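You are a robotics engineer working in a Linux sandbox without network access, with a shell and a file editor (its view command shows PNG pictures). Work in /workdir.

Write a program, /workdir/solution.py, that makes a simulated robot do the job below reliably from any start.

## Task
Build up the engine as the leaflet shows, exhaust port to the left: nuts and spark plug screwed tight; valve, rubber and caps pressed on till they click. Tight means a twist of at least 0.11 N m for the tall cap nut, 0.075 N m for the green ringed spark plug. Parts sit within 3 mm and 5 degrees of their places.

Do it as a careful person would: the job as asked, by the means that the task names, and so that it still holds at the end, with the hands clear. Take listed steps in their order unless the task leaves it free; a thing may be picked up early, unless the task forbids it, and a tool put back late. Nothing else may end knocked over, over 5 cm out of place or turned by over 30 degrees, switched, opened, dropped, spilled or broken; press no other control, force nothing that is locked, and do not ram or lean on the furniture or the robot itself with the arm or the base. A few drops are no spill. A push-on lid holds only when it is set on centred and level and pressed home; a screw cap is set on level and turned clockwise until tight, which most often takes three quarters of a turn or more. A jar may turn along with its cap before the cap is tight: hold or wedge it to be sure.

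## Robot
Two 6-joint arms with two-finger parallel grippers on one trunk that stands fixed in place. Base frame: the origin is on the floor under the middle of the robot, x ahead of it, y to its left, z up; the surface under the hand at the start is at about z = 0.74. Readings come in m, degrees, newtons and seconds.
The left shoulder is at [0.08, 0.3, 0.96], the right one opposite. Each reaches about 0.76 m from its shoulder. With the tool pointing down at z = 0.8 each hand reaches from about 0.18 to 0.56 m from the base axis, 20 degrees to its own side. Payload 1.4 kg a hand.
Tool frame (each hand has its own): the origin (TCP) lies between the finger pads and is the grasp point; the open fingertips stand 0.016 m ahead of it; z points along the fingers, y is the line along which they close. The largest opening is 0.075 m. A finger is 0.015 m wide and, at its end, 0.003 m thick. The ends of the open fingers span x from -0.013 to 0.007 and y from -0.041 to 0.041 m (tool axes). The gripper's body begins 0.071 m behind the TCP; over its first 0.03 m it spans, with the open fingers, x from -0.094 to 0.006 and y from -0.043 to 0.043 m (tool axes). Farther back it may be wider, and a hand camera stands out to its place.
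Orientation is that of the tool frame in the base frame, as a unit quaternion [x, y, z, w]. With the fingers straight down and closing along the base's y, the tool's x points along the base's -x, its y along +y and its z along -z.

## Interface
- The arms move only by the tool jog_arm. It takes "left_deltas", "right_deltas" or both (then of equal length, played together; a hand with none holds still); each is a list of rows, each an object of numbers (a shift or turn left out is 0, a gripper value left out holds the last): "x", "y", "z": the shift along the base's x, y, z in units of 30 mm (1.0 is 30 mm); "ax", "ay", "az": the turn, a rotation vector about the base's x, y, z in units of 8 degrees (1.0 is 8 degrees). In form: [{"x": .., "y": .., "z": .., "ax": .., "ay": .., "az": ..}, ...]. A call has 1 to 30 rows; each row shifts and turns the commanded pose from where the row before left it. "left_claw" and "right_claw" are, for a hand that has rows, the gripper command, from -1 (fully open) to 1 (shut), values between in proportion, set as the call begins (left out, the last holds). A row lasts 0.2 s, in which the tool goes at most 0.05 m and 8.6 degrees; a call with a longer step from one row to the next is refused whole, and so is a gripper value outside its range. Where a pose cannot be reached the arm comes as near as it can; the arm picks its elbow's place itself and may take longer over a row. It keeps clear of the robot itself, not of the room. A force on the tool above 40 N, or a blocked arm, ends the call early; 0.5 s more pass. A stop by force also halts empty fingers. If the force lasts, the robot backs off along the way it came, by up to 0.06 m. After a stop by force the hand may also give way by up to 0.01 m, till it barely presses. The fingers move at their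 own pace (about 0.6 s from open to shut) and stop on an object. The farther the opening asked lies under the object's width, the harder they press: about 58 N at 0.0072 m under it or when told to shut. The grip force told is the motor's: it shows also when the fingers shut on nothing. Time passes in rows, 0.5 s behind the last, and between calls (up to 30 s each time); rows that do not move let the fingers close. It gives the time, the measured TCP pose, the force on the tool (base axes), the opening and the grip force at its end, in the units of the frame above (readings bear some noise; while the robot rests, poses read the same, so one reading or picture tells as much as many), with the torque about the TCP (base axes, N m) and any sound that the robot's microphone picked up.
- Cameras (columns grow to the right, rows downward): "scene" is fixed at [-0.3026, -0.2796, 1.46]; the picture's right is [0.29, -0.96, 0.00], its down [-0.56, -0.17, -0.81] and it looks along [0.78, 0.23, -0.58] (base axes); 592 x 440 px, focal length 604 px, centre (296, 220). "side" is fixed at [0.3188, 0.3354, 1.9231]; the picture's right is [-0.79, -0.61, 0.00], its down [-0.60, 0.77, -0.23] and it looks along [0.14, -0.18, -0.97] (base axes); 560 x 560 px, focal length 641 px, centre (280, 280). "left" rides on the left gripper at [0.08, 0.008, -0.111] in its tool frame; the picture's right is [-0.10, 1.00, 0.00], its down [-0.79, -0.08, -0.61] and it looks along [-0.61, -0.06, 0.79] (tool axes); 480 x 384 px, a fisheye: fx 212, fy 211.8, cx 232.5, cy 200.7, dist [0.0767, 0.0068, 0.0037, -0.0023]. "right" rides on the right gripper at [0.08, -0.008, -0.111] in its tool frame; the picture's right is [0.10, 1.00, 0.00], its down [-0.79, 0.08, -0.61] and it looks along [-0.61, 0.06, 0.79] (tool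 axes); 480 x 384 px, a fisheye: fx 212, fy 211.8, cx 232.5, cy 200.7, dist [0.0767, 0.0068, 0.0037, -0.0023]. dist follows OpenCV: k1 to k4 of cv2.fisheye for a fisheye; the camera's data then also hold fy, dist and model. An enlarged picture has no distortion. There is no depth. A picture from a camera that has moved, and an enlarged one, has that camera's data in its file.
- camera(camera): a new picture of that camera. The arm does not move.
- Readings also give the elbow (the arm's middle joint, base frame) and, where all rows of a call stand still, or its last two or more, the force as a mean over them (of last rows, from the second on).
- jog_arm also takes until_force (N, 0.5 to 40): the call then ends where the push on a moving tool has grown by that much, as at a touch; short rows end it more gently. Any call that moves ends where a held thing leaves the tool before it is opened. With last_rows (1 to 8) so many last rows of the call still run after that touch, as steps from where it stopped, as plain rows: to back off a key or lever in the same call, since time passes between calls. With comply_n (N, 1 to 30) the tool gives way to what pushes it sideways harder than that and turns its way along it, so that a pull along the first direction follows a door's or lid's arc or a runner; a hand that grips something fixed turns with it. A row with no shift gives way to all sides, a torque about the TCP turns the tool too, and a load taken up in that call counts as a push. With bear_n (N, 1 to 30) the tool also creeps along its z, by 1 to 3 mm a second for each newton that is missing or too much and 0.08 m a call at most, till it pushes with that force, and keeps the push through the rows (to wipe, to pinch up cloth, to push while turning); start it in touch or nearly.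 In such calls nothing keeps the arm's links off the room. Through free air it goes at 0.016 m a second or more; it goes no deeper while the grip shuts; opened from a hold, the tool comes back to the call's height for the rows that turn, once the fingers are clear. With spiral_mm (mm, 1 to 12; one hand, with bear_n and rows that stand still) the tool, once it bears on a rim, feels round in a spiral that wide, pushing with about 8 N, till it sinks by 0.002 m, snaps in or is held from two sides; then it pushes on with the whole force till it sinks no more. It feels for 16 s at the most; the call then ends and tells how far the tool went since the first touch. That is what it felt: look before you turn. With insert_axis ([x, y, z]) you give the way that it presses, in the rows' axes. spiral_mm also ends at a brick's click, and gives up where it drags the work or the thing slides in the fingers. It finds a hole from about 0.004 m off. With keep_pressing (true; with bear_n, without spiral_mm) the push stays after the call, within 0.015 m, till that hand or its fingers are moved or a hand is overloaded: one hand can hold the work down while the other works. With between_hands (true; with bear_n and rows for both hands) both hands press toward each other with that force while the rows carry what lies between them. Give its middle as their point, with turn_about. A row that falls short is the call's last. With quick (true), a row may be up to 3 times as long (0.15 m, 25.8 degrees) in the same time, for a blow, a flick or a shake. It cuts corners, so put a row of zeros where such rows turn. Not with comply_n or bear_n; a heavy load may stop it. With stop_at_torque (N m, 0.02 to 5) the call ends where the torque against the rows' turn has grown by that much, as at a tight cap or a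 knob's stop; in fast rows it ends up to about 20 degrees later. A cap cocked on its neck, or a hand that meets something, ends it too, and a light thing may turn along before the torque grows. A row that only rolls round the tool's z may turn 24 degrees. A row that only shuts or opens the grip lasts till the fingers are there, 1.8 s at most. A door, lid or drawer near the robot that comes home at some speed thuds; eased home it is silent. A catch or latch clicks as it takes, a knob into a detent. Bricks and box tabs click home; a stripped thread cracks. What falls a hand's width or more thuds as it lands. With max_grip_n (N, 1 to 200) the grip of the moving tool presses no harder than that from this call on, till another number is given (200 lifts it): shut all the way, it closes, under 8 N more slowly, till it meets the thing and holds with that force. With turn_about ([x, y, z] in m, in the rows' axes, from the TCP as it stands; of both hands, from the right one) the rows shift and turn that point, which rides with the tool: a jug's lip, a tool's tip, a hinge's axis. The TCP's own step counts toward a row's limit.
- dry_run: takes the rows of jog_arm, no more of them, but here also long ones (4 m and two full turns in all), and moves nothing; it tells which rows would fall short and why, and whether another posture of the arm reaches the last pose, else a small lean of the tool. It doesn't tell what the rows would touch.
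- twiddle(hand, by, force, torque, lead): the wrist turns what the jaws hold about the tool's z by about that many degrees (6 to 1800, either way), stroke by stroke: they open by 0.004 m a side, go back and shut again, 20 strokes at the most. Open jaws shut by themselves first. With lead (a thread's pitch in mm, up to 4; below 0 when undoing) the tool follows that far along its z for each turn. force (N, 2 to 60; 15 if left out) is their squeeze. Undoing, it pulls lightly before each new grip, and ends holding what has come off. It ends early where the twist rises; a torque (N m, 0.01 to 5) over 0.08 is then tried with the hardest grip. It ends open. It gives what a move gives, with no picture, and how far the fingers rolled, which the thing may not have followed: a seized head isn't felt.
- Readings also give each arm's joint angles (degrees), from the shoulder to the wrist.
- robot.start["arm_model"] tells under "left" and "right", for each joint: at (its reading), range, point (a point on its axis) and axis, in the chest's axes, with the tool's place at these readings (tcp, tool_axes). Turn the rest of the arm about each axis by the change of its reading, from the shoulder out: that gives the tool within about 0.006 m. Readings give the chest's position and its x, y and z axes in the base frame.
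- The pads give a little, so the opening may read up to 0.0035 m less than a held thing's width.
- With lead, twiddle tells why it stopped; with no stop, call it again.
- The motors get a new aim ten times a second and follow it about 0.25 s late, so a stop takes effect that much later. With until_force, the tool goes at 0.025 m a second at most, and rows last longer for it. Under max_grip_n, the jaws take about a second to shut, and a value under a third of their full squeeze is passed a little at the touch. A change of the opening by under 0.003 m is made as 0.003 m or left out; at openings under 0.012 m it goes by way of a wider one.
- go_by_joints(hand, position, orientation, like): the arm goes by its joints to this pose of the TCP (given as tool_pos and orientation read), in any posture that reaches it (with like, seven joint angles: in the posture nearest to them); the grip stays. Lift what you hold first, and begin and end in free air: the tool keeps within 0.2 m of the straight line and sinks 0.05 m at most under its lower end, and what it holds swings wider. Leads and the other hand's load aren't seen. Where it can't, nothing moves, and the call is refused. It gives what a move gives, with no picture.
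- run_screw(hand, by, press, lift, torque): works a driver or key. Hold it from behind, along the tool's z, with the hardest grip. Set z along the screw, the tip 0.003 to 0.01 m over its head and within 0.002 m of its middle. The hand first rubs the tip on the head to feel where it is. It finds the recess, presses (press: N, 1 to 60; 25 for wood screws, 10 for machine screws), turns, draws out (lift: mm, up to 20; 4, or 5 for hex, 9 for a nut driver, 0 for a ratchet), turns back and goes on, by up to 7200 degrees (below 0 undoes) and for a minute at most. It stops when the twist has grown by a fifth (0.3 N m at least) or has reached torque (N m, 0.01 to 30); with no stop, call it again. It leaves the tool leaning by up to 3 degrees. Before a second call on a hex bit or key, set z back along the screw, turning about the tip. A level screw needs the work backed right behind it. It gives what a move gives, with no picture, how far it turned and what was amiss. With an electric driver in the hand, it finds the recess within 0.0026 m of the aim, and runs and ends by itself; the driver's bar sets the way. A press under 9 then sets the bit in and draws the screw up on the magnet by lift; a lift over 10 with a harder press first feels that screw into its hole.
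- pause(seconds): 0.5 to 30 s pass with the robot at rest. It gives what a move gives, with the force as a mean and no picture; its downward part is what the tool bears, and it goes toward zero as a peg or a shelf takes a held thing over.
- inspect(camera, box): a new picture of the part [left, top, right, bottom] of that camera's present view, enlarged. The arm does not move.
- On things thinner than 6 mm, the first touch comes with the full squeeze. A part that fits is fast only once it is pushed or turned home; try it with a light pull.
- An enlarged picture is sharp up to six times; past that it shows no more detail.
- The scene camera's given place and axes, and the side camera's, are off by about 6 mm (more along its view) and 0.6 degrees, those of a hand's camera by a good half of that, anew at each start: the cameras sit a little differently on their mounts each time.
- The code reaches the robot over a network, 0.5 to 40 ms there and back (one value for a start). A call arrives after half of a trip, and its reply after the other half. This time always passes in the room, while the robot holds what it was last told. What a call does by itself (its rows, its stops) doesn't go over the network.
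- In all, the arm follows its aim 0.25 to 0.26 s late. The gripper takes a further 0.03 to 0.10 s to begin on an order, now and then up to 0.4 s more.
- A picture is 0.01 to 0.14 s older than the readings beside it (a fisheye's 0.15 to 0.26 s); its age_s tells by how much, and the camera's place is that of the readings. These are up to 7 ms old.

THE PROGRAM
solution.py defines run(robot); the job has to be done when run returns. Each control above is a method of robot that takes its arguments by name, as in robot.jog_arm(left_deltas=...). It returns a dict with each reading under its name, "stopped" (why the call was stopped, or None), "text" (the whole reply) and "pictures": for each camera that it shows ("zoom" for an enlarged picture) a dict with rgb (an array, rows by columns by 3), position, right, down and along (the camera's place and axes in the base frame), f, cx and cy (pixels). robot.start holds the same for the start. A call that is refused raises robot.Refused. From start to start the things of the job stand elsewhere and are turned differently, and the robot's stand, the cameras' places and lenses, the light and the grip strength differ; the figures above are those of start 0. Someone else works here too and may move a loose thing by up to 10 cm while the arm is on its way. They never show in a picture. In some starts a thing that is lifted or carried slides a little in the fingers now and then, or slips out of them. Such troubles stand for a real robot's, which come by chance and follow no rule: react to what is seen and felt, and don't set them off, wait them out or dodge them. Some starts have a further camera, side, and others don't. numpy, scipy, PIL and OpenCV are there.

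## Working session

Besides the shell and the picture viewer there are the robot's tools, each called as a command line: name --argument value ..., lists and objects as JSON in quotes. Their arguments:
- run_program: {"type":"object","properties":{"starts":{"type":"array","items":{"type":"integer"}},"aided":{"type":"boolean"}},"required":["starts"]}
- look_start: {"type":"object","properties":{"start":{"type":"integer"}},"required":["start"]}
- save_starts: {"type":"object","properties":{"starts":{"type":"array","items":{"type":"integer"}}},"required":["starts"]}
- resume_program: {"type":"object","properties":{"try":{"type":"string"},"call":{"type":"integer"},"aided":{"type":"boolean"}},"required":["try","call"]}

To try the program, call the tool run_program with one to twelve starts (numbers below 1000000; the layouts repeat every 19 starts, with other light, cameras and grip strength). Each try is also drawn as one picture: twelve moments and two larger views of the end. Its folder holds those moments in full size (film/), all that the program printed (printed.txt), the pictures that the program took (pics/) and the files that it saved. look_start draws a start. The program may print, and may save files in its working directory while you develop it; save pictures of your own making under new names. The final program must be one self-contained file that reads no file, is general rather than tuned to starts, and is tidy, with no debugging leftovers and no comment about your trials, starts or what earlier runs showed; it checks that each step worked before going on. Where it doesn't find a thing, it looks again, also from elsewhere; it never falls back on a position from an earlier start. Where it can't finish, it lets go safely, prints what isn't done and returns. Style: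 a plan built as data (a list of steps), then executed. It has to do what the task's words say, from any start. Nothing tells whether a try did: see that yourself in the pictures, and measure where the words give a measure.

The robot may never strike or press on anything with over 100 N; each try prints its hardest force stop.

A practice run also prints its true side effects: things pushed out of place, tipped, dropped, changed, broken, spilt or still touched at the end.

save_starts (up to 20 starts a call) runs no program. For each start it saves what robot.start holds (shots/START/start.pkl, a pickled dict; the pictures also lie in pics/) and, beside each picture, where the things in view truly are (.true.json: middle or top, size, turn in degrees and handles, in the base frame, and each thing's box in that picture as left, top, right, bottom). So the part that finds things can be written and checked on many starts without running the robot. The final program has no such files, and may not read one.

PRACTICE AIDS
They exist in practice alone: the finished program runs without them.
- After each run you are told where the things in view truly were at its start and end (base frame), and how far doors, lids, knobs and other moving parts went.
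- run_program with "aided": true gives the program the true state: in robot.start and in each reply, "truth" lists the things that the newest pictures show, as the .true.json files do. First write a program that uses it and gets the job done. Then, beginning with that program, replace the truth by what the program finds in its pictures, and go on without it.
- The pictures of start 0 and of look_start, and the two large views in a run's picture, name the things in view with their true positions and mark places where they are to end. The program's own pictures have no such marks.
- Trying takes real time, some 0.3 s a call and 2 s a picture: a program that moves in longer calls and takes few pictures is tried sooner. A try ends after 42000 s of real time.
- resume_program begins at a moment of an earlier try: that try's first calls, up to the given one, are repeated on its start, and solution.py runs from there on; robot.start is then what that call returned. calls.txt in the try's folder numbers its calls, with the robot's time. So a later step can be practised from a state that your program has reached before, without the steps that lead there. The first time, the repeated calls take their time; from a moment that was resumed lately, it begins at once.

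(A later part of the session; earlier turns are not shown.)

```bash
cd /workdir; ls; wc -l src/*.py solution.py; df -h . | tail -1; free -m
```

```text
bak
dev
pics
runs
shots
solution.py
src
start0
   279 src/a_geometry.py
   263 src/b_shapes.py
   278 src/c_vision.py
   154 src/d_linkage.py
   495 src/e_arm.py
   187 src/f_start.py
   453 src/g_parts.py
   267 src/gr_finder.py
   166 src/gs_survey.py
   390 src/h_skills.py
    23 src/i_plan.py
   264 src/j_job.py
  3347 solution.py
  6566 total
/dev/vda        252G  5.1G   77G   7% /
               total        used        free      shared  buff/cache   available
Mem:            3984         328        3695          13         169        3656
Swap:              0           0           0
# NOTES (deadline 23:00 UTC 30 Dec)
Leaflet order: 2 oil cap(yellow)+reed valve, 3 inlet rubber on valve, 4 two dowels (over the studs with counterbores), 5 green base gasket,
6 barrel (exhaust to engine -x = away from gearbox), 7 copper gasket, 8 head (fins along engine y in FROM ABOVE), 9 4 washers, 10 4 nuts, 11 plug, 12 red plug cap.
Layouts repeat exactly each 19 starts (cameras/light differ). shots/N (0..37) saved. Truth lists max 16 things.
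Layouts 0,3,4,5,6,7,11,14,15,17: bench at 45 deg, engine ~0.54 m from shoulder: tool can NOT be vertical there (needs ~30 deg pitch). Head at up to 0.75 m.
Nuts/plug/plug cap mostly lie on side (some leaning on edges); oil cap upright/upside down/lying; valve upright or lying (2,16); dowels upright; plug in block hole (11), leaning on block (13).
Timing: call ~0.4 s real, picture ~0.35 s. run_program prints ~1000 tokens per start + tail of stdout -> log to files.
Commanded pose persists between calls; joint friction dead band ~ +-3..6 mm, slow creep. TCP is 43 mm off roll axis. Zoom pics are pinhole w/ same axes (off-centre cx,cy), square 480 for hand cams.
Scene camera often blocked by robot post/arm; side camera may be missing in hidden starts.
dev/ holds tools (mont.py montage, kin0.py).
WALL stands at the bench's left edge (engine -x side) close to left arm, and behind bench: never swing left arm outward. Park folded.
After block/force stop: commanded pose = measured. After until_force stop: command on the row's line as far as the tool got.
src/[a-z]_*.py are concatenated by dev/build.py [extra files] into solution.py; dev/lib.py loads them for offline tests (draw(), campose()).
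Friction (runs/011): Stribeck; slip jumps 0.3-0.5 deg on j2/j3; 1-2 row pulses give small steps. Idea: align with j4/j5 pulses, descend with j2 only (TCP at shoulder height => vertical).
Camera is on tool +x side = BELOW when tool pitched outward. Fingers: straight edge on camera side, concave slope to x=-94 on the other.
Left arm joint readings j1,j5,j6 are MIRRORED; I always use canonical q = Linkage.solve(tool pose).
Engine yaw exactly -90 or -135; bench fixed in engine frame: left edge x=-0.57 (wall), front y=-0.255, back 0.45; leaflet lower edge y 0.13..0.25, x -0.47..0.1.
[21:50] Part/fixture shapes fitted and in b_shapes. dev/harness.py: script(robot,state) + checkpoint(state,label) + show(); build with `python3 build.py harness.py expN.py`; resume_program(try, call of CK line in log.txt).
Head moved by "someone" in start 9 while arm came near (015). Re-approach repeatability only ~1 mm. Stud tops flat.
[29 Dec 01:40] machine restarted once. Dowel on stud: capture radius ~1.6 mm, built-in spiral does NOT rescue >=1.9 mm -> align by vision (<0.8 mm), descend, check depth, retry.
dev/lay9.py: hard-coded layout 9 + plan() helper for physics tests. src/h_skills.py: take / line_up / insert.
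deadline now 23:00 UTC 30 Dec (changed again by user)
[29 Dec] tracked command was 2.5 mm off (start offset/drift) -> anchor at start, after stops (both arms). Elbow 1.4 mm/deg when stretched. FT cannot give the lead. dev/snaps.py: Run('058').load/redo; harness SNAP=(run,n)
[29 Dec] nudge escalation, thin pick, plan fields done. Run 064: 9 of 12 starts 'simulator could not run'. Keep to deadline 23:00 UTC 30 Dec
[29 Dec 09:00] sandbox RAM 4 GB: survey peak cut 450->230 MB (12 parallel runs died). Fixed blind line_up (own camera cover). Gaskets: no skew, stopovers on rack. arm-arm margin 22 mm.
dev/t62.py (bash par.sh t62.py; ONLY=head) = offline feasibility; dev/vs.py RUN 612-638 cols scale = overlay sheet in /tmp/a.png. Resuming a resumed try diverged once (063).
```

```bash
cd /workdir; cat src/i_plan.py src/j_job.py; cat dev/main.py dev/harness.py dev/build.py
```

```text
# ---------------------------------------------------------------- the plan

# Each step puts a part on its seat, a point in the frame of the part that bears it. At each of its gates (heights
# over the seat) the part enters something: it is lined up to within its play, and lowered by a depth, or at least
# by enough. The fingers take it so low over the seat, and then finish the work. All are in mm.
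Step = collections.namedtuple("Step", "kind bearer seat gates play depth enough low finish")

PLAN = [
    Step(OIL_CAP, None, (140, -12, 77.8), [10.2], 0.6, 6, 1.3, 0, "press"),
    Step(VALVE, None, (86, 0, 62), [26], 0.8, 12, 6, 0, "press"),
    Step(RUBBER, VALVE, (0, 0, 34), [10], 0.7, 7, 3.5, 0, "press"),
    *[Step(DOWEL, None, (x, y, 87), [STUD_TOP - 87], 0.65, 7, 3, 6, "drop") for x, y in STUDS[:2]],
    Step(BASE_GASKET, None, (0, 0, DECK), [STUD_TOP - DECK], 0.9, 7, 3, 48, "aim"),
    Step(BARREL, None, (0, 0, 83.5), [STUD_TOP - 93.5, 48.7, 10], 1.0, 7, 3, 0, "bed"),
    Step(HEAD_GASKET, None, (0, 0, 157.5), [STUD_TOP - 157.5], 0.55, 7, 3, 6, "drop"),
    Step(HEAD, None, (0, 0, 159), [STUD_TOP - 159], 0.7, 7, 3, 0, "bed"),
    *[Step(WASHER, None, (x, y, 171), [STUD_TOP - 171], 0.5, 4.5, 2.2, 9.5, "drop") for x, y in STUDS],
    *[Step(NUT, None, (x, y, 173.5), [STUD_TOP - 173.5], 0.6, 6, 2, 2, "screw") for x, y in STUDS],
    Step(PLUG, HEAD, (0, 0, 0), [12], 0.8, 6, 2, 3, "screw"),
    Step(PLUG_CAP, PLUG, (0, 0, 35), [34], 0.7, 7, 3.5, 0, "press"),
]


# ---------------------------------------------------------------- carrying the plan out

class Job(Fitter):
    """Does the steps of a plan, checks each, and tries again where one goes wrong."""

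    def __init__(self, robot):
        super().__init__(robot)
        self.done, self.part, self.placed, self.clicked = 0, None, False, False

    def seat(self, step, spin=np.eye(4), height=0.0):
        """The pose of a step's part, so many mm over its seat."""
        bearer = self.engine if step.bearer is None else self.things(step.bearer)[0]
        return pose(apply(bearer.world(), np.array(step.seat) * MM) + height * MM * Z, self.engine.T[:3, :3]) @ spin

    def goal(self, step, part, arm):
        """The station at which an arm fits a part."""
        point = self.seat(step)[:3, 3]

        def extra(arm, poses):
            cost = steepness(poses) * (step.finish == "press")
            if step.finish == "screw":
                cost += np.minimum(((np.arccos(-poses[:, 2, 2]) - 36 * DEG) / (25 * DEG)) ** 2 + (poses[:, 2, 0] > 0), 1.5)
                cost += sum(0.4 * (arm.linkage.readings(about(point, rot(-Z * a)) @ poses)[1] < 3 * DEG) for a in (0.7, 1.5))
            return cost

        return Station(arm, part, self.seat(step, height=step.low), self.headroom(step), False, extra)

    def headroom(self, step):
        return (step.gates[0] - step.low) * MM + 0.02

    def moves(self, step, part):
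        return plan_moves(self.arms, part, [self.goal(step, part, arm).screen() for arm in self.arms])

    # ---- getting a part into the hand

    def renew(self, part):
        """Have a close look at a loose part, and look for it if it has gone."""
        return self.look_at(part) or self.search(part.kind, part.centre())

    def choose(self, step):
        """The part to take next, which may be one that is in the way, and the move for it."""
        if not self.loose(step.kind):
            self.search(step.kind, None if self.part is None else self.part.centre())
        parts, options = self.loose(step.kind), []
        for part in sorted(parts, key=lambda one: (one is not self.part, norm(one.centre() - self.engine.centre()))):
            options.append((self.moves(step, part)[1] if len(parts) > 1 else 0, part))
            if options[-1][0] < 2 * REGRASP_COST + 2:
                break
        part = min(options, key=lambda option: option[0])[1]
        self.part = self.renew(part)
        self.part.shunned = part.shunned
        moves, cost = self.moves(step, self.part)
        trace('plan', self.part.name, cost, describe(self, moves))
        arm = self.nearest_arm(self.part.centre())
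        if step.kind.drags.any() and (not moves or cost > 4 and norm((self.part.centre() - arm.linkage.foot)[:2]) > 0.64):
            moves = [move for move in [plan_drag(arm, self.part)] if move] or moves
            trace('drag plan', describe(self, moves))
        if moves:
            return self.part, moves[0]
        return self.clear_way(step, self.part)

    def clear_way(self, step, part):
        """A loose part that keeps the hands from another, and the move that takes it aside."""
        others = [body for body in self.room.bodies if isinstance(getattr(body, "kind", None), Kind)
                  and not body.fitted and body is not part and norm(body.centre() - part.centre()) < 0.2]
        for other in sorted(others, key=lambda body: norm(body.centre() - part.centre()) - body.shape.radius):
            self.room.bodies.remove(other)
            helps = self.moves(step, part)[0]
            self.room.bodies.append(other)
            if helps and plan_aside(self.arms, other):
                other = self.renew(other)
                move = plan_aside(self.arms, other)
                if move:
                    return other, move
        raise Trouble(f"no hand can get at the {part.name}")

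    def fetch(self, step):
        """Take a step's part, putting it down on the way where need be. Gives the arm and the part's spin."""
        for _ in range(7):
            part, move = self.choose(step)
            try:
                seen = self.drag(move, part) if move.drag else self.take(move, part)
            except Trouble:
                holds = part.kind.holds
                part.shunned = part.shunned + np.exp(-np.sum((holds - holds[move.hold]) ** 2, (1, 2)) / 0.15)
                raise
            if move.drag:
                continue
            spin = self.goal(step, part, move.arm).best() if move.final and seen else None
            if spin is not None:
                return move.arm, spin
            self.put_down(move.arm, None if move.final else move.goal)
        raise Trouble(f"no hold on the {step.kind.name} serves")

    # ---- putting it on

    def put_on(self, step, arm, spin):
        """Take the load to its seat and let it go there."""
        part, gate = arm.load, step.gates[0]
        for _ in range(3):
            hold = part.T
            high = self.seat(step, spin, gate + (45 if part.kind.weight else 22))
            arm.travel(arm.postures(high @ inv(hold))[0], rest=3)
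            self.examine_load(arm)
            spin = spin @ inv(part.spun_to(hold)) @ part.T
            if norm(between(hold, part.spun_to(hold)) * np.repeat([1, 0.04], 3)) < 3 * MM:
                break
            spin = self.goal(step, part, arm).best()
            if spin is None:
                raise Trouble(f"the {part.name} has shifted in the fingers")
        way = [self.seat(step, spin, height) @ inv(part.T) for height in np.linspace(step.low, gate + 40, 4)]
        watched = self.watch(arm, self.seat(step, spin, gate), arm.postures(np.array(way))[0])
        trace('watched', watched)
        if watched:
            self.orient(arm.other, self.seat(step, spin, gate)[:3, 3])
        clicks = arm.clicks
        for gate in step.gates:
            self.insert(arm, lambda: self.seat(step, spin, gate), step, watched, gate == step.gates[0])
        self.placed = True
        try:
            getattr(self, {"screw": "start"}.get(step.finish, step.finish))(step, arm, spin, watched, clicks)
        finally:
            self.clicked = arm.clicks > clicks
            self.release(arm, max(self.headroom(step), HOVER))
        return arm

    def drop(self, step, arm, spin, watched, clicks):
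        if gap(self.seat(step), arm.load.world())[2] > (step.low + 3) * MM:
            self.bring_to(arm, self.seat(step, spin), step.low * MM)

    def aim(self, step, arm, spin, watched, clicks):
        self.bring_to(arm, self.seat(step, spin), (step.low + 2) * MM)
        self.align(arm, lambda: self.seat(step, spin, step.low - 4), 0.55 * MM, watched)

    def bed(self, step, arm, spin, watched, clicks):
        part = arm.load
        self.bring_to(arm, self.seat(step, spin), -2 * MM)
        for force in (3, 5, 7, 9):
            self.line_up(arm, part.world()[:3, 3], watched)
            trace('bed', G6(self.seat(step, spin), part.world()))
            if self.standing(step, part) < 1.5 * MM:
                break
            arm.shake(part.centre(), 2 * MM, 4 * DEG, force + part.kind.weight / 2)

    def press(self, step, arm, spin, watched, clicks):
        part = arm.load
        if gap(self.seat(step), part.world())[2] > 6 * MM:
            self.bring_to(arm, self.seat(step, spin), 2 * MM)
        arm.jaws(0, rows=3)
        for force in (12, 20, 28, 36):
            if arm.clicks > clicks:
                break
            arm.press(part.world()[:3, 3], force)
            trace('press', force, arm.clicks, G6(self.seat(step, spin), part.world()), said(arm.reply))

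    def start(self, step, arm, spin, watched, clicks):
        """Set the load on its thread, and turn it as far as the arm can."""
        part, point = arm.load, self.seat(step)[:3, 3]
        arm.sink(part.world()[:3, 3], 3 * MM)
        arm.other.park()
        path, room = arm.postures(np.array([about(point, rot(-Z * a * DEG)) @ arm.hand.T for a in range(5, 125, 5)]))
        able = [room > 3 * DEG and arm.clearance(q[None], arm.opening + 0.008, [part]) > 0 for q, room in zip(path, room)]
        count = (able + [False]).index(False)
        trace('start', count * 5, G6(self.seat(step, spin), part.world()))
        if count:
            arm.follow(path[:count], rest=1, push=arm.leaning(-2 * Z, point))

    # ---- seeing that it is home

    def standing(self, step, part):
        """How high the highest point of a part's base is over its seat."""
        base = level(polygon(0.7 * part.shape.high[0], 8), 0)
        return float(apply(part.world(), base)[:, 2].max() - self.seat(step)[2, 3])

    def secure(self, step, arm):
        """See that the part which has been let go is home, and help it there if it is not."""
        part = self.part
        if step.finish == "screw":
            if not self.screw(part, self.seat(step), THREADS[part.kind]):
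                raise Trouble(f"the {part.name} is not tight")
            return
        spin = min(part.kind.spins, key=lambda spin: norm(gap(self.seat(step, spin), part.world())[3:]))
        for force in (25, 35, 45, 55, None):
            if not self.locate(arm, part, self.hangs(step, spin)):
                self.placed = False
                raise Trouble(f"the {part.name} is not at its seat")
            height = self.standing(step, part)
            trace('standing', height * 1000, self.clicked)
            if height < 2.5 * MM and (self.clicked or step.finish != "press" or force is None):
                return
            if force is not None:
                arm = self.thumb(part, force) if step.finish == "press" else self.tamp(step, part, spin)
        raise Trouble(f"the {part.name} does not go home")

    def hangs(self, step, spin):
        """The seat, and the poses in which a part may hang over it."""
        poses = [self.seat(step, spin, height) for height in (0, 4, 8, 11)]
        if step.kind.order == 4:
            across = self.engine.T[:3, :3] @ unit(X - Y)
            poses += [about(poses[1][:3, 3], rot(across * way * 7 * DEG)) @ self.seat(step, spin, 5.5) for way in (1, -1)]
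        return poses

    def thumb(self, part, force):
        """Press on the top of a part with the fingertips."""
        top = part.shape.high[2] * Z
        arm = self.touch(part, top, PRESS_OPENINGS.get(part.kind, 0.0))
        clicks = arm.clicks
        arm.press(apply(part.world(), top), force)
        trace('thumb', force, said(arm.reply))
        self.clicked |= arm.clicks > clicks
        arm.glide(shifted(arm.hand.T, HOVER * Z), step=0.008, rest=3)
        return arm

    def tamp(self, step, part, spin):
        """Push a hanging part down and towards its place, with a finger on each side of the stud where it is highest."""
        seat, top = self.seat(step, spin), min(part.shape.high[2], 0.012 if part.kind is HEAD else 1)
        spots = [apply(inv(seat), self.place(x, y)) * [1, 1, 0] + top * Z for x, y in STUDS]
        spot = max((spot for spot in spots if norm(spot[:2]) < part.shape.radius), key=lambda spot: apply(part.world(), spot)[2])
        point, out = apply(part.world(), spot), unit((apply(seat, spot) - self.place(0, 0)) * [1, 1, 0])
        arm = self.touch(part, spot, STRADDLE if part.kind is not DOWEL else 0.008, lambda poses: 2 * (poses[:, :3, 1] @ out) ** 2)
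        way = (apply(seat, spot) - point) * [1, 1, 0]
        way += MM * unit(way)
        path = arm.postures(np.array([shifted(arm.hand.T, way * share) for share in np.linspace(0.2, 1, 5)]))[0]
        arm.follow(path, push=arm.leaning(-1.5 * Z, point))
        arm.play([arm.q])
        arm.glide(shifted(arm.hand.T, HOVER * Z), step=0.008, rest=3)
        arm.retreat()
        return arm

    # ---- the whole

    def do(self, step):
        """Do one step. Tells whether that worked."""
        self.part, self.placed, arm = None, False, self.arms[0]
        for _ in range(ATTEMPTS):
            try:
                self.recover()
                if not self.placed:
                    arm = self.put_on(step, *self.fetch(step))
                    checkpoint(self, 'placed ' + step.kind.name)
                self.secure(step, arm)
            except Trouble as trouble:
                print(f"{step.kind.name}: {trouble}")
                checkpoint(self, 'trouble')
                continue
            T = self.part.world()
            self.part.place(pose((*T[:2, 3], self.seat(step)[2, 3] if step.kind is not PLUG_CAP else T[2, 3]), swing(T[:3, 2], Z) @ T[:3, :3]))
            self.part.hand_over(self.engine)
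            self.part.fitted = True
            return True
        return False

    def prepare(self):
        self.get_bearings()
        checkpoint(self, 'bearings')
        self.survey(self.bench_cells())
        checkpoint(self, 'surveyed')

    def work(self, plan):
        while self.done < len(plan) and self.do(plan[self.done]):
            self.done += 1
            checkpoint(self, f'done {self.done} {plan[self.done - 1].kind.name}')
def upgrade(e):
    for a in e.arms:
        if not hasattr(a,'tugged'): a.tugged=np.zeros(6);a.boost=TUG
def script(robot,e):
    global STATE
    QUIET.update(['cand','found','mount'])
    if e is None:
        e=STATE=Job(robot);e.prepare()
        print('found',[(b.name,(apply(inv(e.engine.T),b.centre())*1000).round().tolist(),round(angle(b.T[:3,2],Z)/DEG),round(float(b.merit),2)) for b in e.room.bodies[1:]])
    e.work(PLAN[:LAST])
    e.recover()
    for a in e.arms: a.park()
    print('END',e.done)
LAST=99
ATTEMPTS=3
import pickle,time,traceback,glob,os,sys
np.set_printoptions(precision=2,suppress=True,linewidth=170)
QUIET=set()
def trace(tag,*a):
    if tag.strip() not in QUIET: print(ROBOT.n,tag,*[f'{x:.2f}' if isinstance(x,float) else x for x in a])
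def G6(a,b): return gap(a,b)*np.repeat([1000,1/DEG],3)
def said(r): return ' / '.join(l[:90] for l in r['text'].split('\n') if not l.startswith(('left','right','chest')))
def describe(e,moves): return [(m.arm.side,'hold %d lean %.0f'%(m.hold,angle(m.grasp[:3,2],-Z)/DEG*np.sign(-m.grasp[2,0])),'skew %.0f'%(norm(rotvec(m.skew[:3,:3]))/DEG),round(m.opening*1000),apply(inv(e.engine.T),m.goal[:3,3]).round(2).tolist(),round(m.goal[2,2],1).item()) for m in moves]
def record(tag,arm,path):
    with open('moves.pkl','ab') as f: pickle.dump((tag,arm.side,path[-4:],arm.q,arm.aim,arm.linkage.weight(arm.q),arm.load.name if arm.load else None,np.r_[arm.reply[arm.side+'_ft_force'],arm.reply[arm.side+'_ft_torque']]),f)
class Counted:
    def __init__(s,robot): s.robot=robot;s.start=robot.start;s.Refused=robot.Refused;s.n=0;s.last=robot.start;s.log=[]
    def __getattr__(s,k):
        f=getattr(s.robot,k)
        def call(**a):
            s.n+=1;r=f(**a)
            if 't' in r: s.last=r
            with open('replies.pkl','ab') as o: pickle.dump((s.n,k,{**r,'pictures':{c:{**P,'rgb':None} for c,P in r.get('pictures',{}).items()}}),o)
            with open('replies.txt','a') as o: o.write(f"{s.n} {k} {({x:(len(y) if x.endswith('deltas') else y) for x,y in a.items()})} stopped={r.get('stopped')} | "+' / '.join(l for l in r['text'].split('\n') if not l.startswith(('left_','right_','chest')))+'\n')
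            return r
        return call
def _named():
    g={k:v for k,v in globals().items() if isinstance(v,(type,Shape)) or callable(v) and getattr(v,'__module__',None)==__name__ or type(v).__name__ in('Kind','Sort')}
    for k,v in list(g.items()):
        if type(v).__name__ in('Kind','Sort'): g[k+'.shape']=v.shape
    g.update({f'F{k}':v for k,v in FINGERS.items()})
    return g
def checkpoint(state,label=''):
    names={id(v):k for k,v in _named().items()};names[id(ROBOT)]='ROBOT'
    class P(pickle.Pickler):
        def persistent_id(s,o): return names.get(id(o))
    r=ROBOT.last
    with open(f"ck_{r['t']:.1f}_{ROBOT.n}.pkl",'wb') as f:
        pickle.dump((np.r_[r['left_tool_pos'],r['right_tool_pos']],ROBOT.n),f);P(f).dump(state)
    print(f"CK call {ROBOT.n} t {r['t']:.0f} cpu {time.process_time():.0f} {label}")
def load_ck(path,robot=None):
    names=_named();names['ROBOT']=robot
    class U(pickle.Unpickler):
        def persistent_load(s,k): return names[k]
    with open(path,'rb') as f:
        n=pickle.load(f)[1];return U(f).load(),n
def restore():
    r=ROBOT.start
    if r['t']==0: return None
    if 'SNAP' in globals(): return from_snap(*SNAP)[0]
    here=np.r_[r['left_tool_pos'],r['right_tool_pos']]
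    files=[f for f in sorted(glob.glob("/workdir/runs/*/ck_*.pkl"),reverse=True) if abs(float(f.split('ck_')[1].split('_')[0])-r['t'])<3+r['t']*.01]
    best=min(files,key=lambda f:round(norm(pickle.load(open(f,'rb'))[0]-here)*1000+.2*abs(float(f.split('ck_')[1].split('_')[0])-r['t']),1))
    state,ROBOT.n=load_ck(best,ROBOT);print('resumed',best,r['t'],(pickle.load(open(best,'rb'))[0]-here)*1000)
    if 'upgrade' in globals(): upgrade(state)
    for a in state.arms: a.read(r)
    return state
def pack(view,**kw):
    a=view.arm
    return dict(rgb=cv2.imencode('.png',view.rgb)[1],f=view.f,cx=view.centre[0]+.5,cy=view.centre[1]+.5,hand=view.frame.parent.T.copy(),mount=view.frame.T.copy(),
        side=a.side,opening=a.opening,q=a.q.copy(),oq=a.other.q.copy(),ohand=a.other.hand.T.copy(),oopening=a.other.opening,**kw)
def show(view,bodies,name='',covers=()):
    im=(255*(view.rgb[...,::-1]/255.)**(1/1.3)).astype(np.uint8).copy()
    for k,b in enumerate(bodies):
        n,p,a=visible(view,b,covers,250,border=0)
        for u,v in view.project(apply(b.world(),p)): cv2.circle(im,(int(round(u*4)),int(round(v*4))),3,[(0,255,0),(255,255,0),(255,0,255),(0,255,255)][k%4],-1,cv2.LINE_AA,2)
    cv2.putText(im,f'{ROBOT.n} {name}',(4,14),0,.5,(0,255,255),1);cv2.imwrite(f'v{ROBOT.n:04d}_{len(glob.glob(f"v{ROBOT.n:04d}*"))}.jpg',im)
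def run(robot):
    global ROBOT
    ROBOT=Counted(robot);out=sys.stdout;sys.stdout=open('log.txt','w',buffering=1)
    global STATE
    STATE=restore()
    try: script(ROBOT,STATE)
    except Exception:
        traceback.print_exc(file=sys.stdout)
        if STATE is not None: checkpoint(STATE,'crash')
    sys.stdout.close();sys.stdout=out;print(''.join(open('log.txt').readlines()[-2:])[-200:])
SHAPES={}
def snap(tag,e,args):
    names={id(v):k for k,v in _named().items()};names[id(ROBOT)]='ROBOT'
    class P(pickle.Pickler):
        def persistent_id(s,o):
            if id(o) in names: return names[id(o)]
            if isinstance(o,np.ndarray) and o.dtype==np.uint8 and o.size>50000: return ('blank',o.shape)
            if isinstance(o,Shape):
                if id(o) not in SHAPES:
                    SHAPES[id(o)]=(len(SHAPES),o)
                    with open('shapes.pkl','ab') as f: pickle.dump(o.__dict__,f)
                return ('shape',SHAPES[id(o)][0])
    import io,zlib
    b=io.BytesIO();P(b).dump((e,args))
    with open('snaps.pkl','ab') as f: pickle.dump((tag,ROBOT.n,getattr(e,'done',0),zlib.compress(b.getvalue(),3)),f)
def _wrap(cls,name):
    f=getattr(cls,name)
    def g(self,*a,**k):
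        if 'ROBOT' in globals() and not globals().get('OFFLINE'): snap(name,self,(a,k))
        return f(self,*a,**k)
    setattr(cls,name,g)
for _n in ('line_up','orient','examine','examine_load','locate','gauge','get_level','look_at','moves','search','stroke','put_down'): _wrap(Job,_n)
def from_snap(run,n):
    """state of the last snapshot taken at call n of a run"""
    import io,zlib
    def every(path):
        with open(f'/workdir/runs/{run}/{path}','rb') as f:
            while 1:
                try: yield pickle.load(f)
                except EOFError: return
    shapes=[]
    for d in every('shapes.pkl'): o=Shape.__new__(Shape);o.__dict__.update(d);shapes.append(o)
    x=[x for x in every('snaps.pkl') if x[1]==n][0];names=_named();names['ROBOT']=ROBOT
    class U(pickle.Unpickler):
        def persistent_load(u,k): return (np.zeros(k[1],np.uint8) if k[0]=='blank' else shapes[k[1]]) if isinstance(k,tuple) else names[k]
    e,(a,k)=U(io.BytesIO(zlib.decompress(x[3]))).load();ROBOT.n=n
    if 'upgrade' in globals(): upgrade(e)
    for arm in e.arms: arm.read(ROBOT.start)
    return e,a
import sys,glob
parts=sorted(glob.glob('/workdir/src/[a-z]*_*.py'))
s=''.join(open(f).read() for f in parts)
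for f in sys.argv[1:]: s+='\n'+open(f).read()
compile(s,'solution.py','exec')
open('/workdir/solution.py','w').write(s)
import subprocess;subprocess.run(["python3","/workdir/dev/names.py"])
```

run_program --starts '[9,1,16,0,3,8]'

```text
start 9: the program ran to its end; ended at 1189 s after 1066 calls; force stops 1, the hardest at 44 N; side effects: none; picture: runs/065_start9/film.png
truly, at the start (base frame, m): base gasket middle [0.32, 0.125, 0.755], turned -105.0 degrees; copper head gasket middle [0.351, 0.241, 0.755], turned -105.0 degrees; finned barrel middle [0.511, 0.103, 0.777], turned 93.0 degrees; cylinder head middle [0.511, 0.3, 0.756], turned -16.0 degrees; hollow dowel middle [0.662, 0.052, 0.748], turned -68.0 degrees; hollow dowel middle [0.408, -0.37, 0.748], turned -119.0 degrees; thick washer middle [0.308, -0.025, 0.756], turned -90.0 degrees; thick washer middle [0.308, -0.075, 0.756], turned -90.0 degrees; thick washer middle [0.308, -0.125, 0.756], turned -90.0 degrees; thick washer middle [0.308, -0.175, 0.756], turned -90.0 degrees; tall cap nut middle [0.392, -0.057, 0.752], turned 65.0 degrees; tall cap nut middle [0.405, -0.104, 0.747], turned -170.0 degrees; tall cap nut middle [0.35, -0.125, 0.761], turned -90.0 degrees; tall cap nut middle [0.293, -0.274, 0.747], turned -171.0 degrees; green ringed spark plug middle [0.586, -0.253, 0.75], turned -114.0 degrees; plug cap middle [0.474, -0.322, 0.75], turned -133.0 degrees
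truly, at the end (base frame, m): base gasket middle [0.49, -0.091, 0.833], turned -89.0 degrees; copper head gasket middle [0.49, -0.089, 0.898], turned -90.0 degrees; finned barrel middle [0.49, -0.079, 0.86], turned -90.0 degrees; cylinder head middle [0.491, -0.091, 0.915], turned -90.0 degrees; hollow dowel middle [0.461, -0.061, 0.835], turned -128.0 degrees; hollow dowel middle [0.519, -0.119, 0.835], turned -52.0 degrees; thick washer middle [0.308, -0.025, 0.756], turned -90.0 degrees; thick washer middle [0.418, -0.59, 0.741], turned -116.0 degrees; thick washer middle [0.519, -0.119, 0.912], turned -57.0 degrees; thick washer middle [0.462, -0.061, 0.912], turned 7.0 degrees; tall cap nut middle [0.392, -0.057, 0.752], turned 65.0 degrees; tall cap nut middle [0.405, -0.104, 0.747], turned -170.0 degrees; tall cap nut middle [0.35, -0.125, 0.761], turned -90.0 degrees; tall cap nut middle [0.293, -0.274, 0.747], turned -171.0 degrees; green ringed spark plug middle [0.586, -0.253, 0.75], turned -114.0 degrees; plug cap middle [0.534, -0.321, 0.75], turned -171.0 degrees
1062 put down False [ 3.8  -0.99  1.85 -0.57 -0.64  0.29]
END 11

start 1: the program ran to its end; ended at 617 s after 591 calls; force stops 0; side effects: none; picture: runs/065_start1/film.png
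truly, at the start (base frame, m): base gasket middle [0.28, 0.121, 0.755], turned -85.0 degrees; copper head gasket middle [0.269, 0.241, 0.755], turned -85.0 degrees; finned barrel middle [0.415, 0.088, 0.777], turned -66.0 degrees; cylinder head middle [0.431, 0.293, 0.756], turned -84.0 degrees; hollow dowel middle [0.527, -0.141, 0.748], turned -106.0 degrees; hollow dowel middle [0.515, -0.236, 0.748], turned 165.0 degrees; thick washer middle [0.2, -0.032, 0.756], turned -92.0 degrees; thick washer middle [0.199, -0.082, 0.756], turned -92.0 degrees; thick washer middle [0.197, -0.132, 0.756], turned -92.0 degrees; thick washer middle [0.196, -0.182, 0.756], turned -92.0 degrees; tall cap nut middle [0.31, 0.04, 0.747], turned -117.0 degrees; tall cap nut middle [0.268, -0.111, 0.754], turned 87.0 degrees; tall cap nut middle [0.33, -0.179, 0.753], turned 160.0 degrees; tall cap nut middle [0.238, -0.184, 0.761], turned -92.0 degrees; green ringed spark plug middle [0.359, -0.291, 0.751], turned -48.0 degrees; plug cap middle [0.526, -0.278, 0.75], turned -17.0 degrees
truly, at the end (base frame, m): base gasket middle [0.28, 0.121, 0.755], turned -85.0 degrees; copper head gasket middle [0.269, 0.241, 0.755], turned -85.0 degrees; finned barrel middle [0.415, 0.088, 0.777], turned -66.0 degrees; cylinder head middle [0.431, 0.293, 0.756], turned -84.0 degrees; hollow dowel middle [0.527, -0.141, 0.748], turned -106.0 degrees; hollow dowel middle [0.515, -0.236, 0.748], turned 165.0 degrees; thick washer middle [0.2, -0.032, 0.756], turned -92.0 degrees; thick washer middle [0.199, -0.082, 0.756], turned -92.0 degrees; thick washer middle [0.197, -0.132, 0.756], turned -92.0 degrees; thick washer middle [0.196, -0.182, 0.756], turned -92.0 degrees; tall cap nut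 middle [0.31, 0.04, 0.747], turned -117.0 degrees; tall cap nut middle [0.268, -0.111, 0.754], turned 87.0 degrees; tall cap nut middle [0.33, -0.179, 0.753], turned 160.0 degrees; tall cap nut middle [0.238, -0.184, 0.761], turned -92.0 degrees; green ringed spark plug middle [0.359, -0.291, 0.751], turned -48.0 degrees; plug cap middle [0.526, -0.278, 0.75], turned -17.0 degrees
587 put down False [-2.7   0.25  4.56  0.24  0.16 -0.17]
END 2

start 16: the program ran to its end; ended at 547 s after 475 calls; force stops 1, the hardest at 40 N; side effects: none; picture: runs/065_start16/film.png
truly, at the start (base frame, m): base gasket middle [0.28, 0.164, 0.755], turned -97.0 degrees; copper head gasket middle [0.296, 0.283, 0.755], turned -97.0 degrees; finned barrel middle [0.44, 0.126, 0.777], turned 118.0 degrees; cylinder head middle [0.441, 0.286, 0.756], turned -80.0 degrees; hollow dowel middle [0.488, 0.005, 0.754], turned -15.0 degrees; hollow dowel middle [0.213, 0.069, 0.748], turned 175.0 degrees; thick washer middle [0.258, 0.025, 0.756], turned -90.0 degrees; thick washer middle [0.258, -0.025, 0.756], turned -90.0 degrees; thick washer middle [0.258, -0.075, 0.756], turned -90.0 degrees; thick washer middle [0.258, -0.125, 0.756], turned -90.0 degrees; tall cap nut middle [0.346, 0.045, 0.747], turned -179.0 degrees; tall cap nut middle [0.346, -0.067, 0.746], turned -166.0 degrees; tall cap nut middle [0.298, -0.101, 0.754], turned 91.0 degrees; tall cap nut middle [0.328, -0.135, 0.754], turned 5.0 degrees; green ringed spark plug middle [0.529, -0.198, 0.753], turned 0.0 degrees; plug cap middle [0.306, -0.273, 0.75], turned 166.0 degrees
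truly, at the end (base frame, m): base gasket middle [0.28, 0.164, 0.755], turned -97.0 degrees; copper head gasket middle [0.296, 0.283, 0.755], turned -97.0 degrees; finned barrel middle [0.44, 0.126, 0.777], turned 118.0 degrees; cylinder head middle [0.441, 0.286, 0.756], turned -80.0 degrees; hollow dowel middle [0.488, 0.005, 0.754], turned -15.0 degrees; hollow dowel middle [0.213, 0.069, 0.748], turned 175.0 degrees; thick washer middle [0.258, 0.025, 0.756], turned -90.0 degrees; thick washer middle [0.258, -0.025, 0.756], turned -90.0 degrees; thick washer middle [0.258, -0.075, 0.756], turned -90.0 degrees; thick washer middle [0.258, -0.125, 0.756], turned -90.0 degrees; tall cap nut middle [0.346, 0.045, 0.747], turned -179.0 degrees; tall cap nut middle [0.346, -0.067, 0.746], turned -166.0 degrees; tall cap nut middle [0.298, -0.101, 0.754], turned 91.0 degrees; tall cap nut middle [0.328, -0.135, 0.754], turned 5.0 degrees; green ringed spark plug middle [0.529, -0.198, 0.753], turned 0.0 degrees; plug cap middle [0.306, -0.273, 0.75], turned 166.0 degrees
CK call 470 t 541 cpu 64 trouble
END 0

start 0: the program ran to its end; ended at 420 s after 429 calls; force stops 0; side effects: none; picture: runs/065_start0/film.png
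truly, at the start (base frame, m): base gasket middle [0.546, 0.226, 0.755], turned -135.0 degrees; copper head gasket middle [0.631, 0.312, 0.755], turned -135.0 degrees; finned barrel middle [0.677, 0.128, 0.777], turned -108.0 degrees; cylinder head middle [0.797, 0.244, 0.756], turned -70.0 degrees; hollow dowel middle [0.549, 0.329, 0.748], turned 131.0 degrees; hollow dowel middle [0.577, -0.137, 0.748], turned -74.0 degrees; thick washer middle [0.412, 0.118, 0.756], turned -135.0 degrees; thick washer middle [0.377, 0.083, 0.756], turned -135.0 degrees; thick washer middle [0.342, 0.047, 0.756], turned -135.0 degrees; thick washer middle [0.306, 0.012, 0.756], turned -135.0 degrees; tall cap nut middle [0.446, 0.052, 0.754], turned 167.0 degrees; tall cap nut middle [0.337, 0.097, 0.747], turned -22.0 degrees; tall cap nut middle [0.412, 0.011, 0.754], turned 81.0 degrees; tall cap nut middle [0.253, -0.034, 0.752], turned -47.0 degrees; green ringed spark plug middle [0.323, -0.139, 0.757], turned -135.0 degrees; plug cap middle [0.477, -0.206, 0.75], turned 31.0 degrees
truly, at the end (base frame, m): base gasket middle [0.546, 0.226, 0.755], turned -135.0 degrees; copper head gasket middle [0.631, 0.312, 0.755], turned -135.0 degrees; finned barrel middle [0.677, 0.128, 0.777], turned -108.0 degrees; cylinder head middle [0.797, 0.244, 0.756], turned -70.0 degrees; hollow dowel middle [0.549, 0.329, 0.748], turned 131.0 degrees; hollow dowel middle [0.577, -0.137, 0.748], turned -74.0 degrees; thick washer middle [0.412, 0.118, 0.756], turned -135.0 degrees; thick washer middle [0.377, 0.083, 0.756], turned -135.0 degrees; thick washer middle [0.342, 0.047, 0.756], turned -135.0 degrees; thick washer middle [0.306, 0.012, 0.756], turned -135.0 degrees; tall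 cap nut middle [0.446, 0.052, 0.754], turned 167.0 degrees; tall cap nut middle [0.337, 0.097, 0.747], turned -22.0 degrees; tall cap nut middle [0.412, 0.011, 0.754], turned 81.0 degrees; tall cap nut middle [0.253, -0.034, 0.752], turned -47.0 degrees; green ringed spark plug middle [0.323, -0.139, 0.757], turned -135.0 degrees; plug cap middle [0.477, -0.206, 0.75], turned 31.0 degrees
425 put down False [ 2.82 -1.25  2.35 -0.22 -0.74 -0.23]
END 1

start 3: the program ran to its end; ended at 432 s after 423 calls; force stops 0; side effects: none; picture: runs/065_start3/film.png
truly, at the start (base frame, m): base gasket middle [0.545, 0.183, 0.755], turned -135.0 degrees; copper head gasket middle [0.629, 0.268, 0.755], turned -135.0 degrees; finned barrel middle [0.611, 0.067, 0.777], turned 57.0 degrees; cylinder head middle [0.796, 0.238, 0.756], turned 16.0 degrees; hollow dowel middle [0.53, 0.286, 0.748], turned -59.0 degrees; hollow dowel middle [0.425, -0.334, 0.748], turned -166.0 degrees; thick washer middle [0.412, 0.118, 0.756], turned -135.0 degrees; thick washer middle [0.377, 0.083, 0.756], turned -135.0 degrees; thick washer middle [0.342, 0.047, 0.756], turned -135.0 degrees; thick washer middle [0.306, 0.012, 0.756], turned -135.0 degrees; tall cap nut middle [0.476, 0.084, 0.754], turned 12.0 degrees; tall cap nut middle [0.377, 0.161, 0.747], turned -179.0 degrees; tall cap nut middle [0.371, 0.018, 0.761], turned -135.0 degrees; tall cap nut middle [0.294, 0.071, 0.747], turned 97.0 degrees; green ringed spark plug middle [0.469, -0.172, 0.756], turned -149.0 degrees; plug cap middle [0.373, -0.232, 0.75], turned 113.0 degrees
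truly, at the end (base frame, m): base gasket middle [0.545, 0.183, 0.755], turned -135.0 degrees; copper head gasket middle [0.629, 0.268, 0.755], turned -135.0 degrees; finned barrel middle [0.611, 0.067, 0.777], turned 57.0 degrees; cylinder head middle [0.796, 0.238, 0.756], turned 16.0 degrees; hollow dowel middle [0.53, 0.286, 0.748], turned -59.0 degrees; hollow dowel middle [0.425, -0.334, 0.748], turned -166.0 degrees; thick washer middle [0.412, 0.118, 0.756], turned -135.0 degrees; thick washer middle [0.377, 0.083, 0.756], turned -135.0 degrees; thick washer middle [0.342, 0.047, 0.756], turned -135.0 degrees; thick washer middle [0.306, 0.012, 0.756], turned -135.0 degrees; tall cap nut middle [0.476, 0.084, 0.754], turned 12.0 degrees; tall cap nut middle [0.377, 0.161, 0.747], turned -179.0 degrees; tall cap nut middle [0.371, 0.018, 0.761], turned -135.0 degrees; tall cap nut middle [0.294, 0.071, 0.747], turned 97.0 degrees; green ringed spark plug middle [0.469, -0.172, 0.756], turned -149.0 degrees; plug cap middle [0.373, -0.232, 0.75], turned 113.0 degrees
419 put down False [ 1.46 -1.25  1.92 -0.28 -0.41 -0.15]
END 1

start 8: the program ran to its end; ended at 594 s after 497 calls; force stops 0; side effects: none; picture: runs/065_start8/film.png
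truly, at the start (base frame, m): base gasket middle [0.35, 0.105, 0.755], turned -90.0 degrees; copper head gasket middle [0.35, 0.225, 0.755], turned -90.0 degrees; finned barrel middle [0.497, 0.145, 0.777], turned -171.0 degrees; cylinder head middle [0.499, 0.273, 0.756], turned 177.0 degrees; hollow dowel middle [0.404, 0.351, 0.748], turned -37.0 degrees; hollow dowel middle [0.309, -0.278, 0.748], turned -175.0 degrees; thick washer middle [0.308, -0.025, 0.756], turned -90.0 degrees; thick washer middle [0.308, -0.075, 0.756], turned -90.0 degrees; thick washer middle [0.308, -0.125, 0.756], turned -90.0 degrees; thick washer middle [0.308, -0.175, 0.756], turned -90.0 degrees; tall cap nut middle [0.375, 0.021, 0.754], turned 75.0 degrees; tall cap nut middle [0.383, -0.041, 0.754], turned 119.0 degrees; tall cap nut middle [0.399, -0.147, 0.746], turned 152.0 degrees; tall cap nut middle [0.277, -0.209, 0.746], turned -179.0 degrees; green ringed spark plug middle [0.396, -0.234, 0.749], turned 178.0 degrees; plug cap middle [0.372, -0.317, 0.75], turned -109.0 degrees
truly, at the end (base frame, m): base gasket middle [0.35, 0.105, 0.755], turned -90.0 degrees; copper head gasket middle [0.35, 0.225, 0.755], turned -90.0 degrees; finned barrel middle [0.497, 0.145, 0.777], turned -171.0 degrees; cylinder head middle [0.499, 0.273, 0.756], turned 177.0 degrees; hollow dowel middle [0.404, 0.351, 0.748], turned -37.0 degrees; hollow dowel middle [0.309, -0.278, 0.748], turned -175.0 degrees; thick washer middle [0.308, -0.025, 0.756], turned -90.0 degrees; thick washer middle [0.308, -0.075, 0.756], turned -90.0 degrees; thick washer middle [0.308, -0.125, 0.756], turned -90.0 degrees; thick washer middle [0.308, -0.175, 0.756], turned -90.0 degrees; tall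 cap nut middle [0.375, 0.021, 0.754], turned 75.0 degrees; tall cap nut middle [0.383, -0.041, 0.754], turned 119.0 degrees; tall cap nut middle [0.399, -0.147, 0.746], turned 152.0 degrees; tall cap nut middle [0.277, -0.209, 0.746], turned -179.0 degrees; green ringed spark plug middle [0.396, -0.234, 0.749], turned 178.0 degrees; plug cap middle [0.372, -0.317, 0.75], turned -109.0 degrees
CK call 496 t 590 cpu 66 trouble
END 0
```

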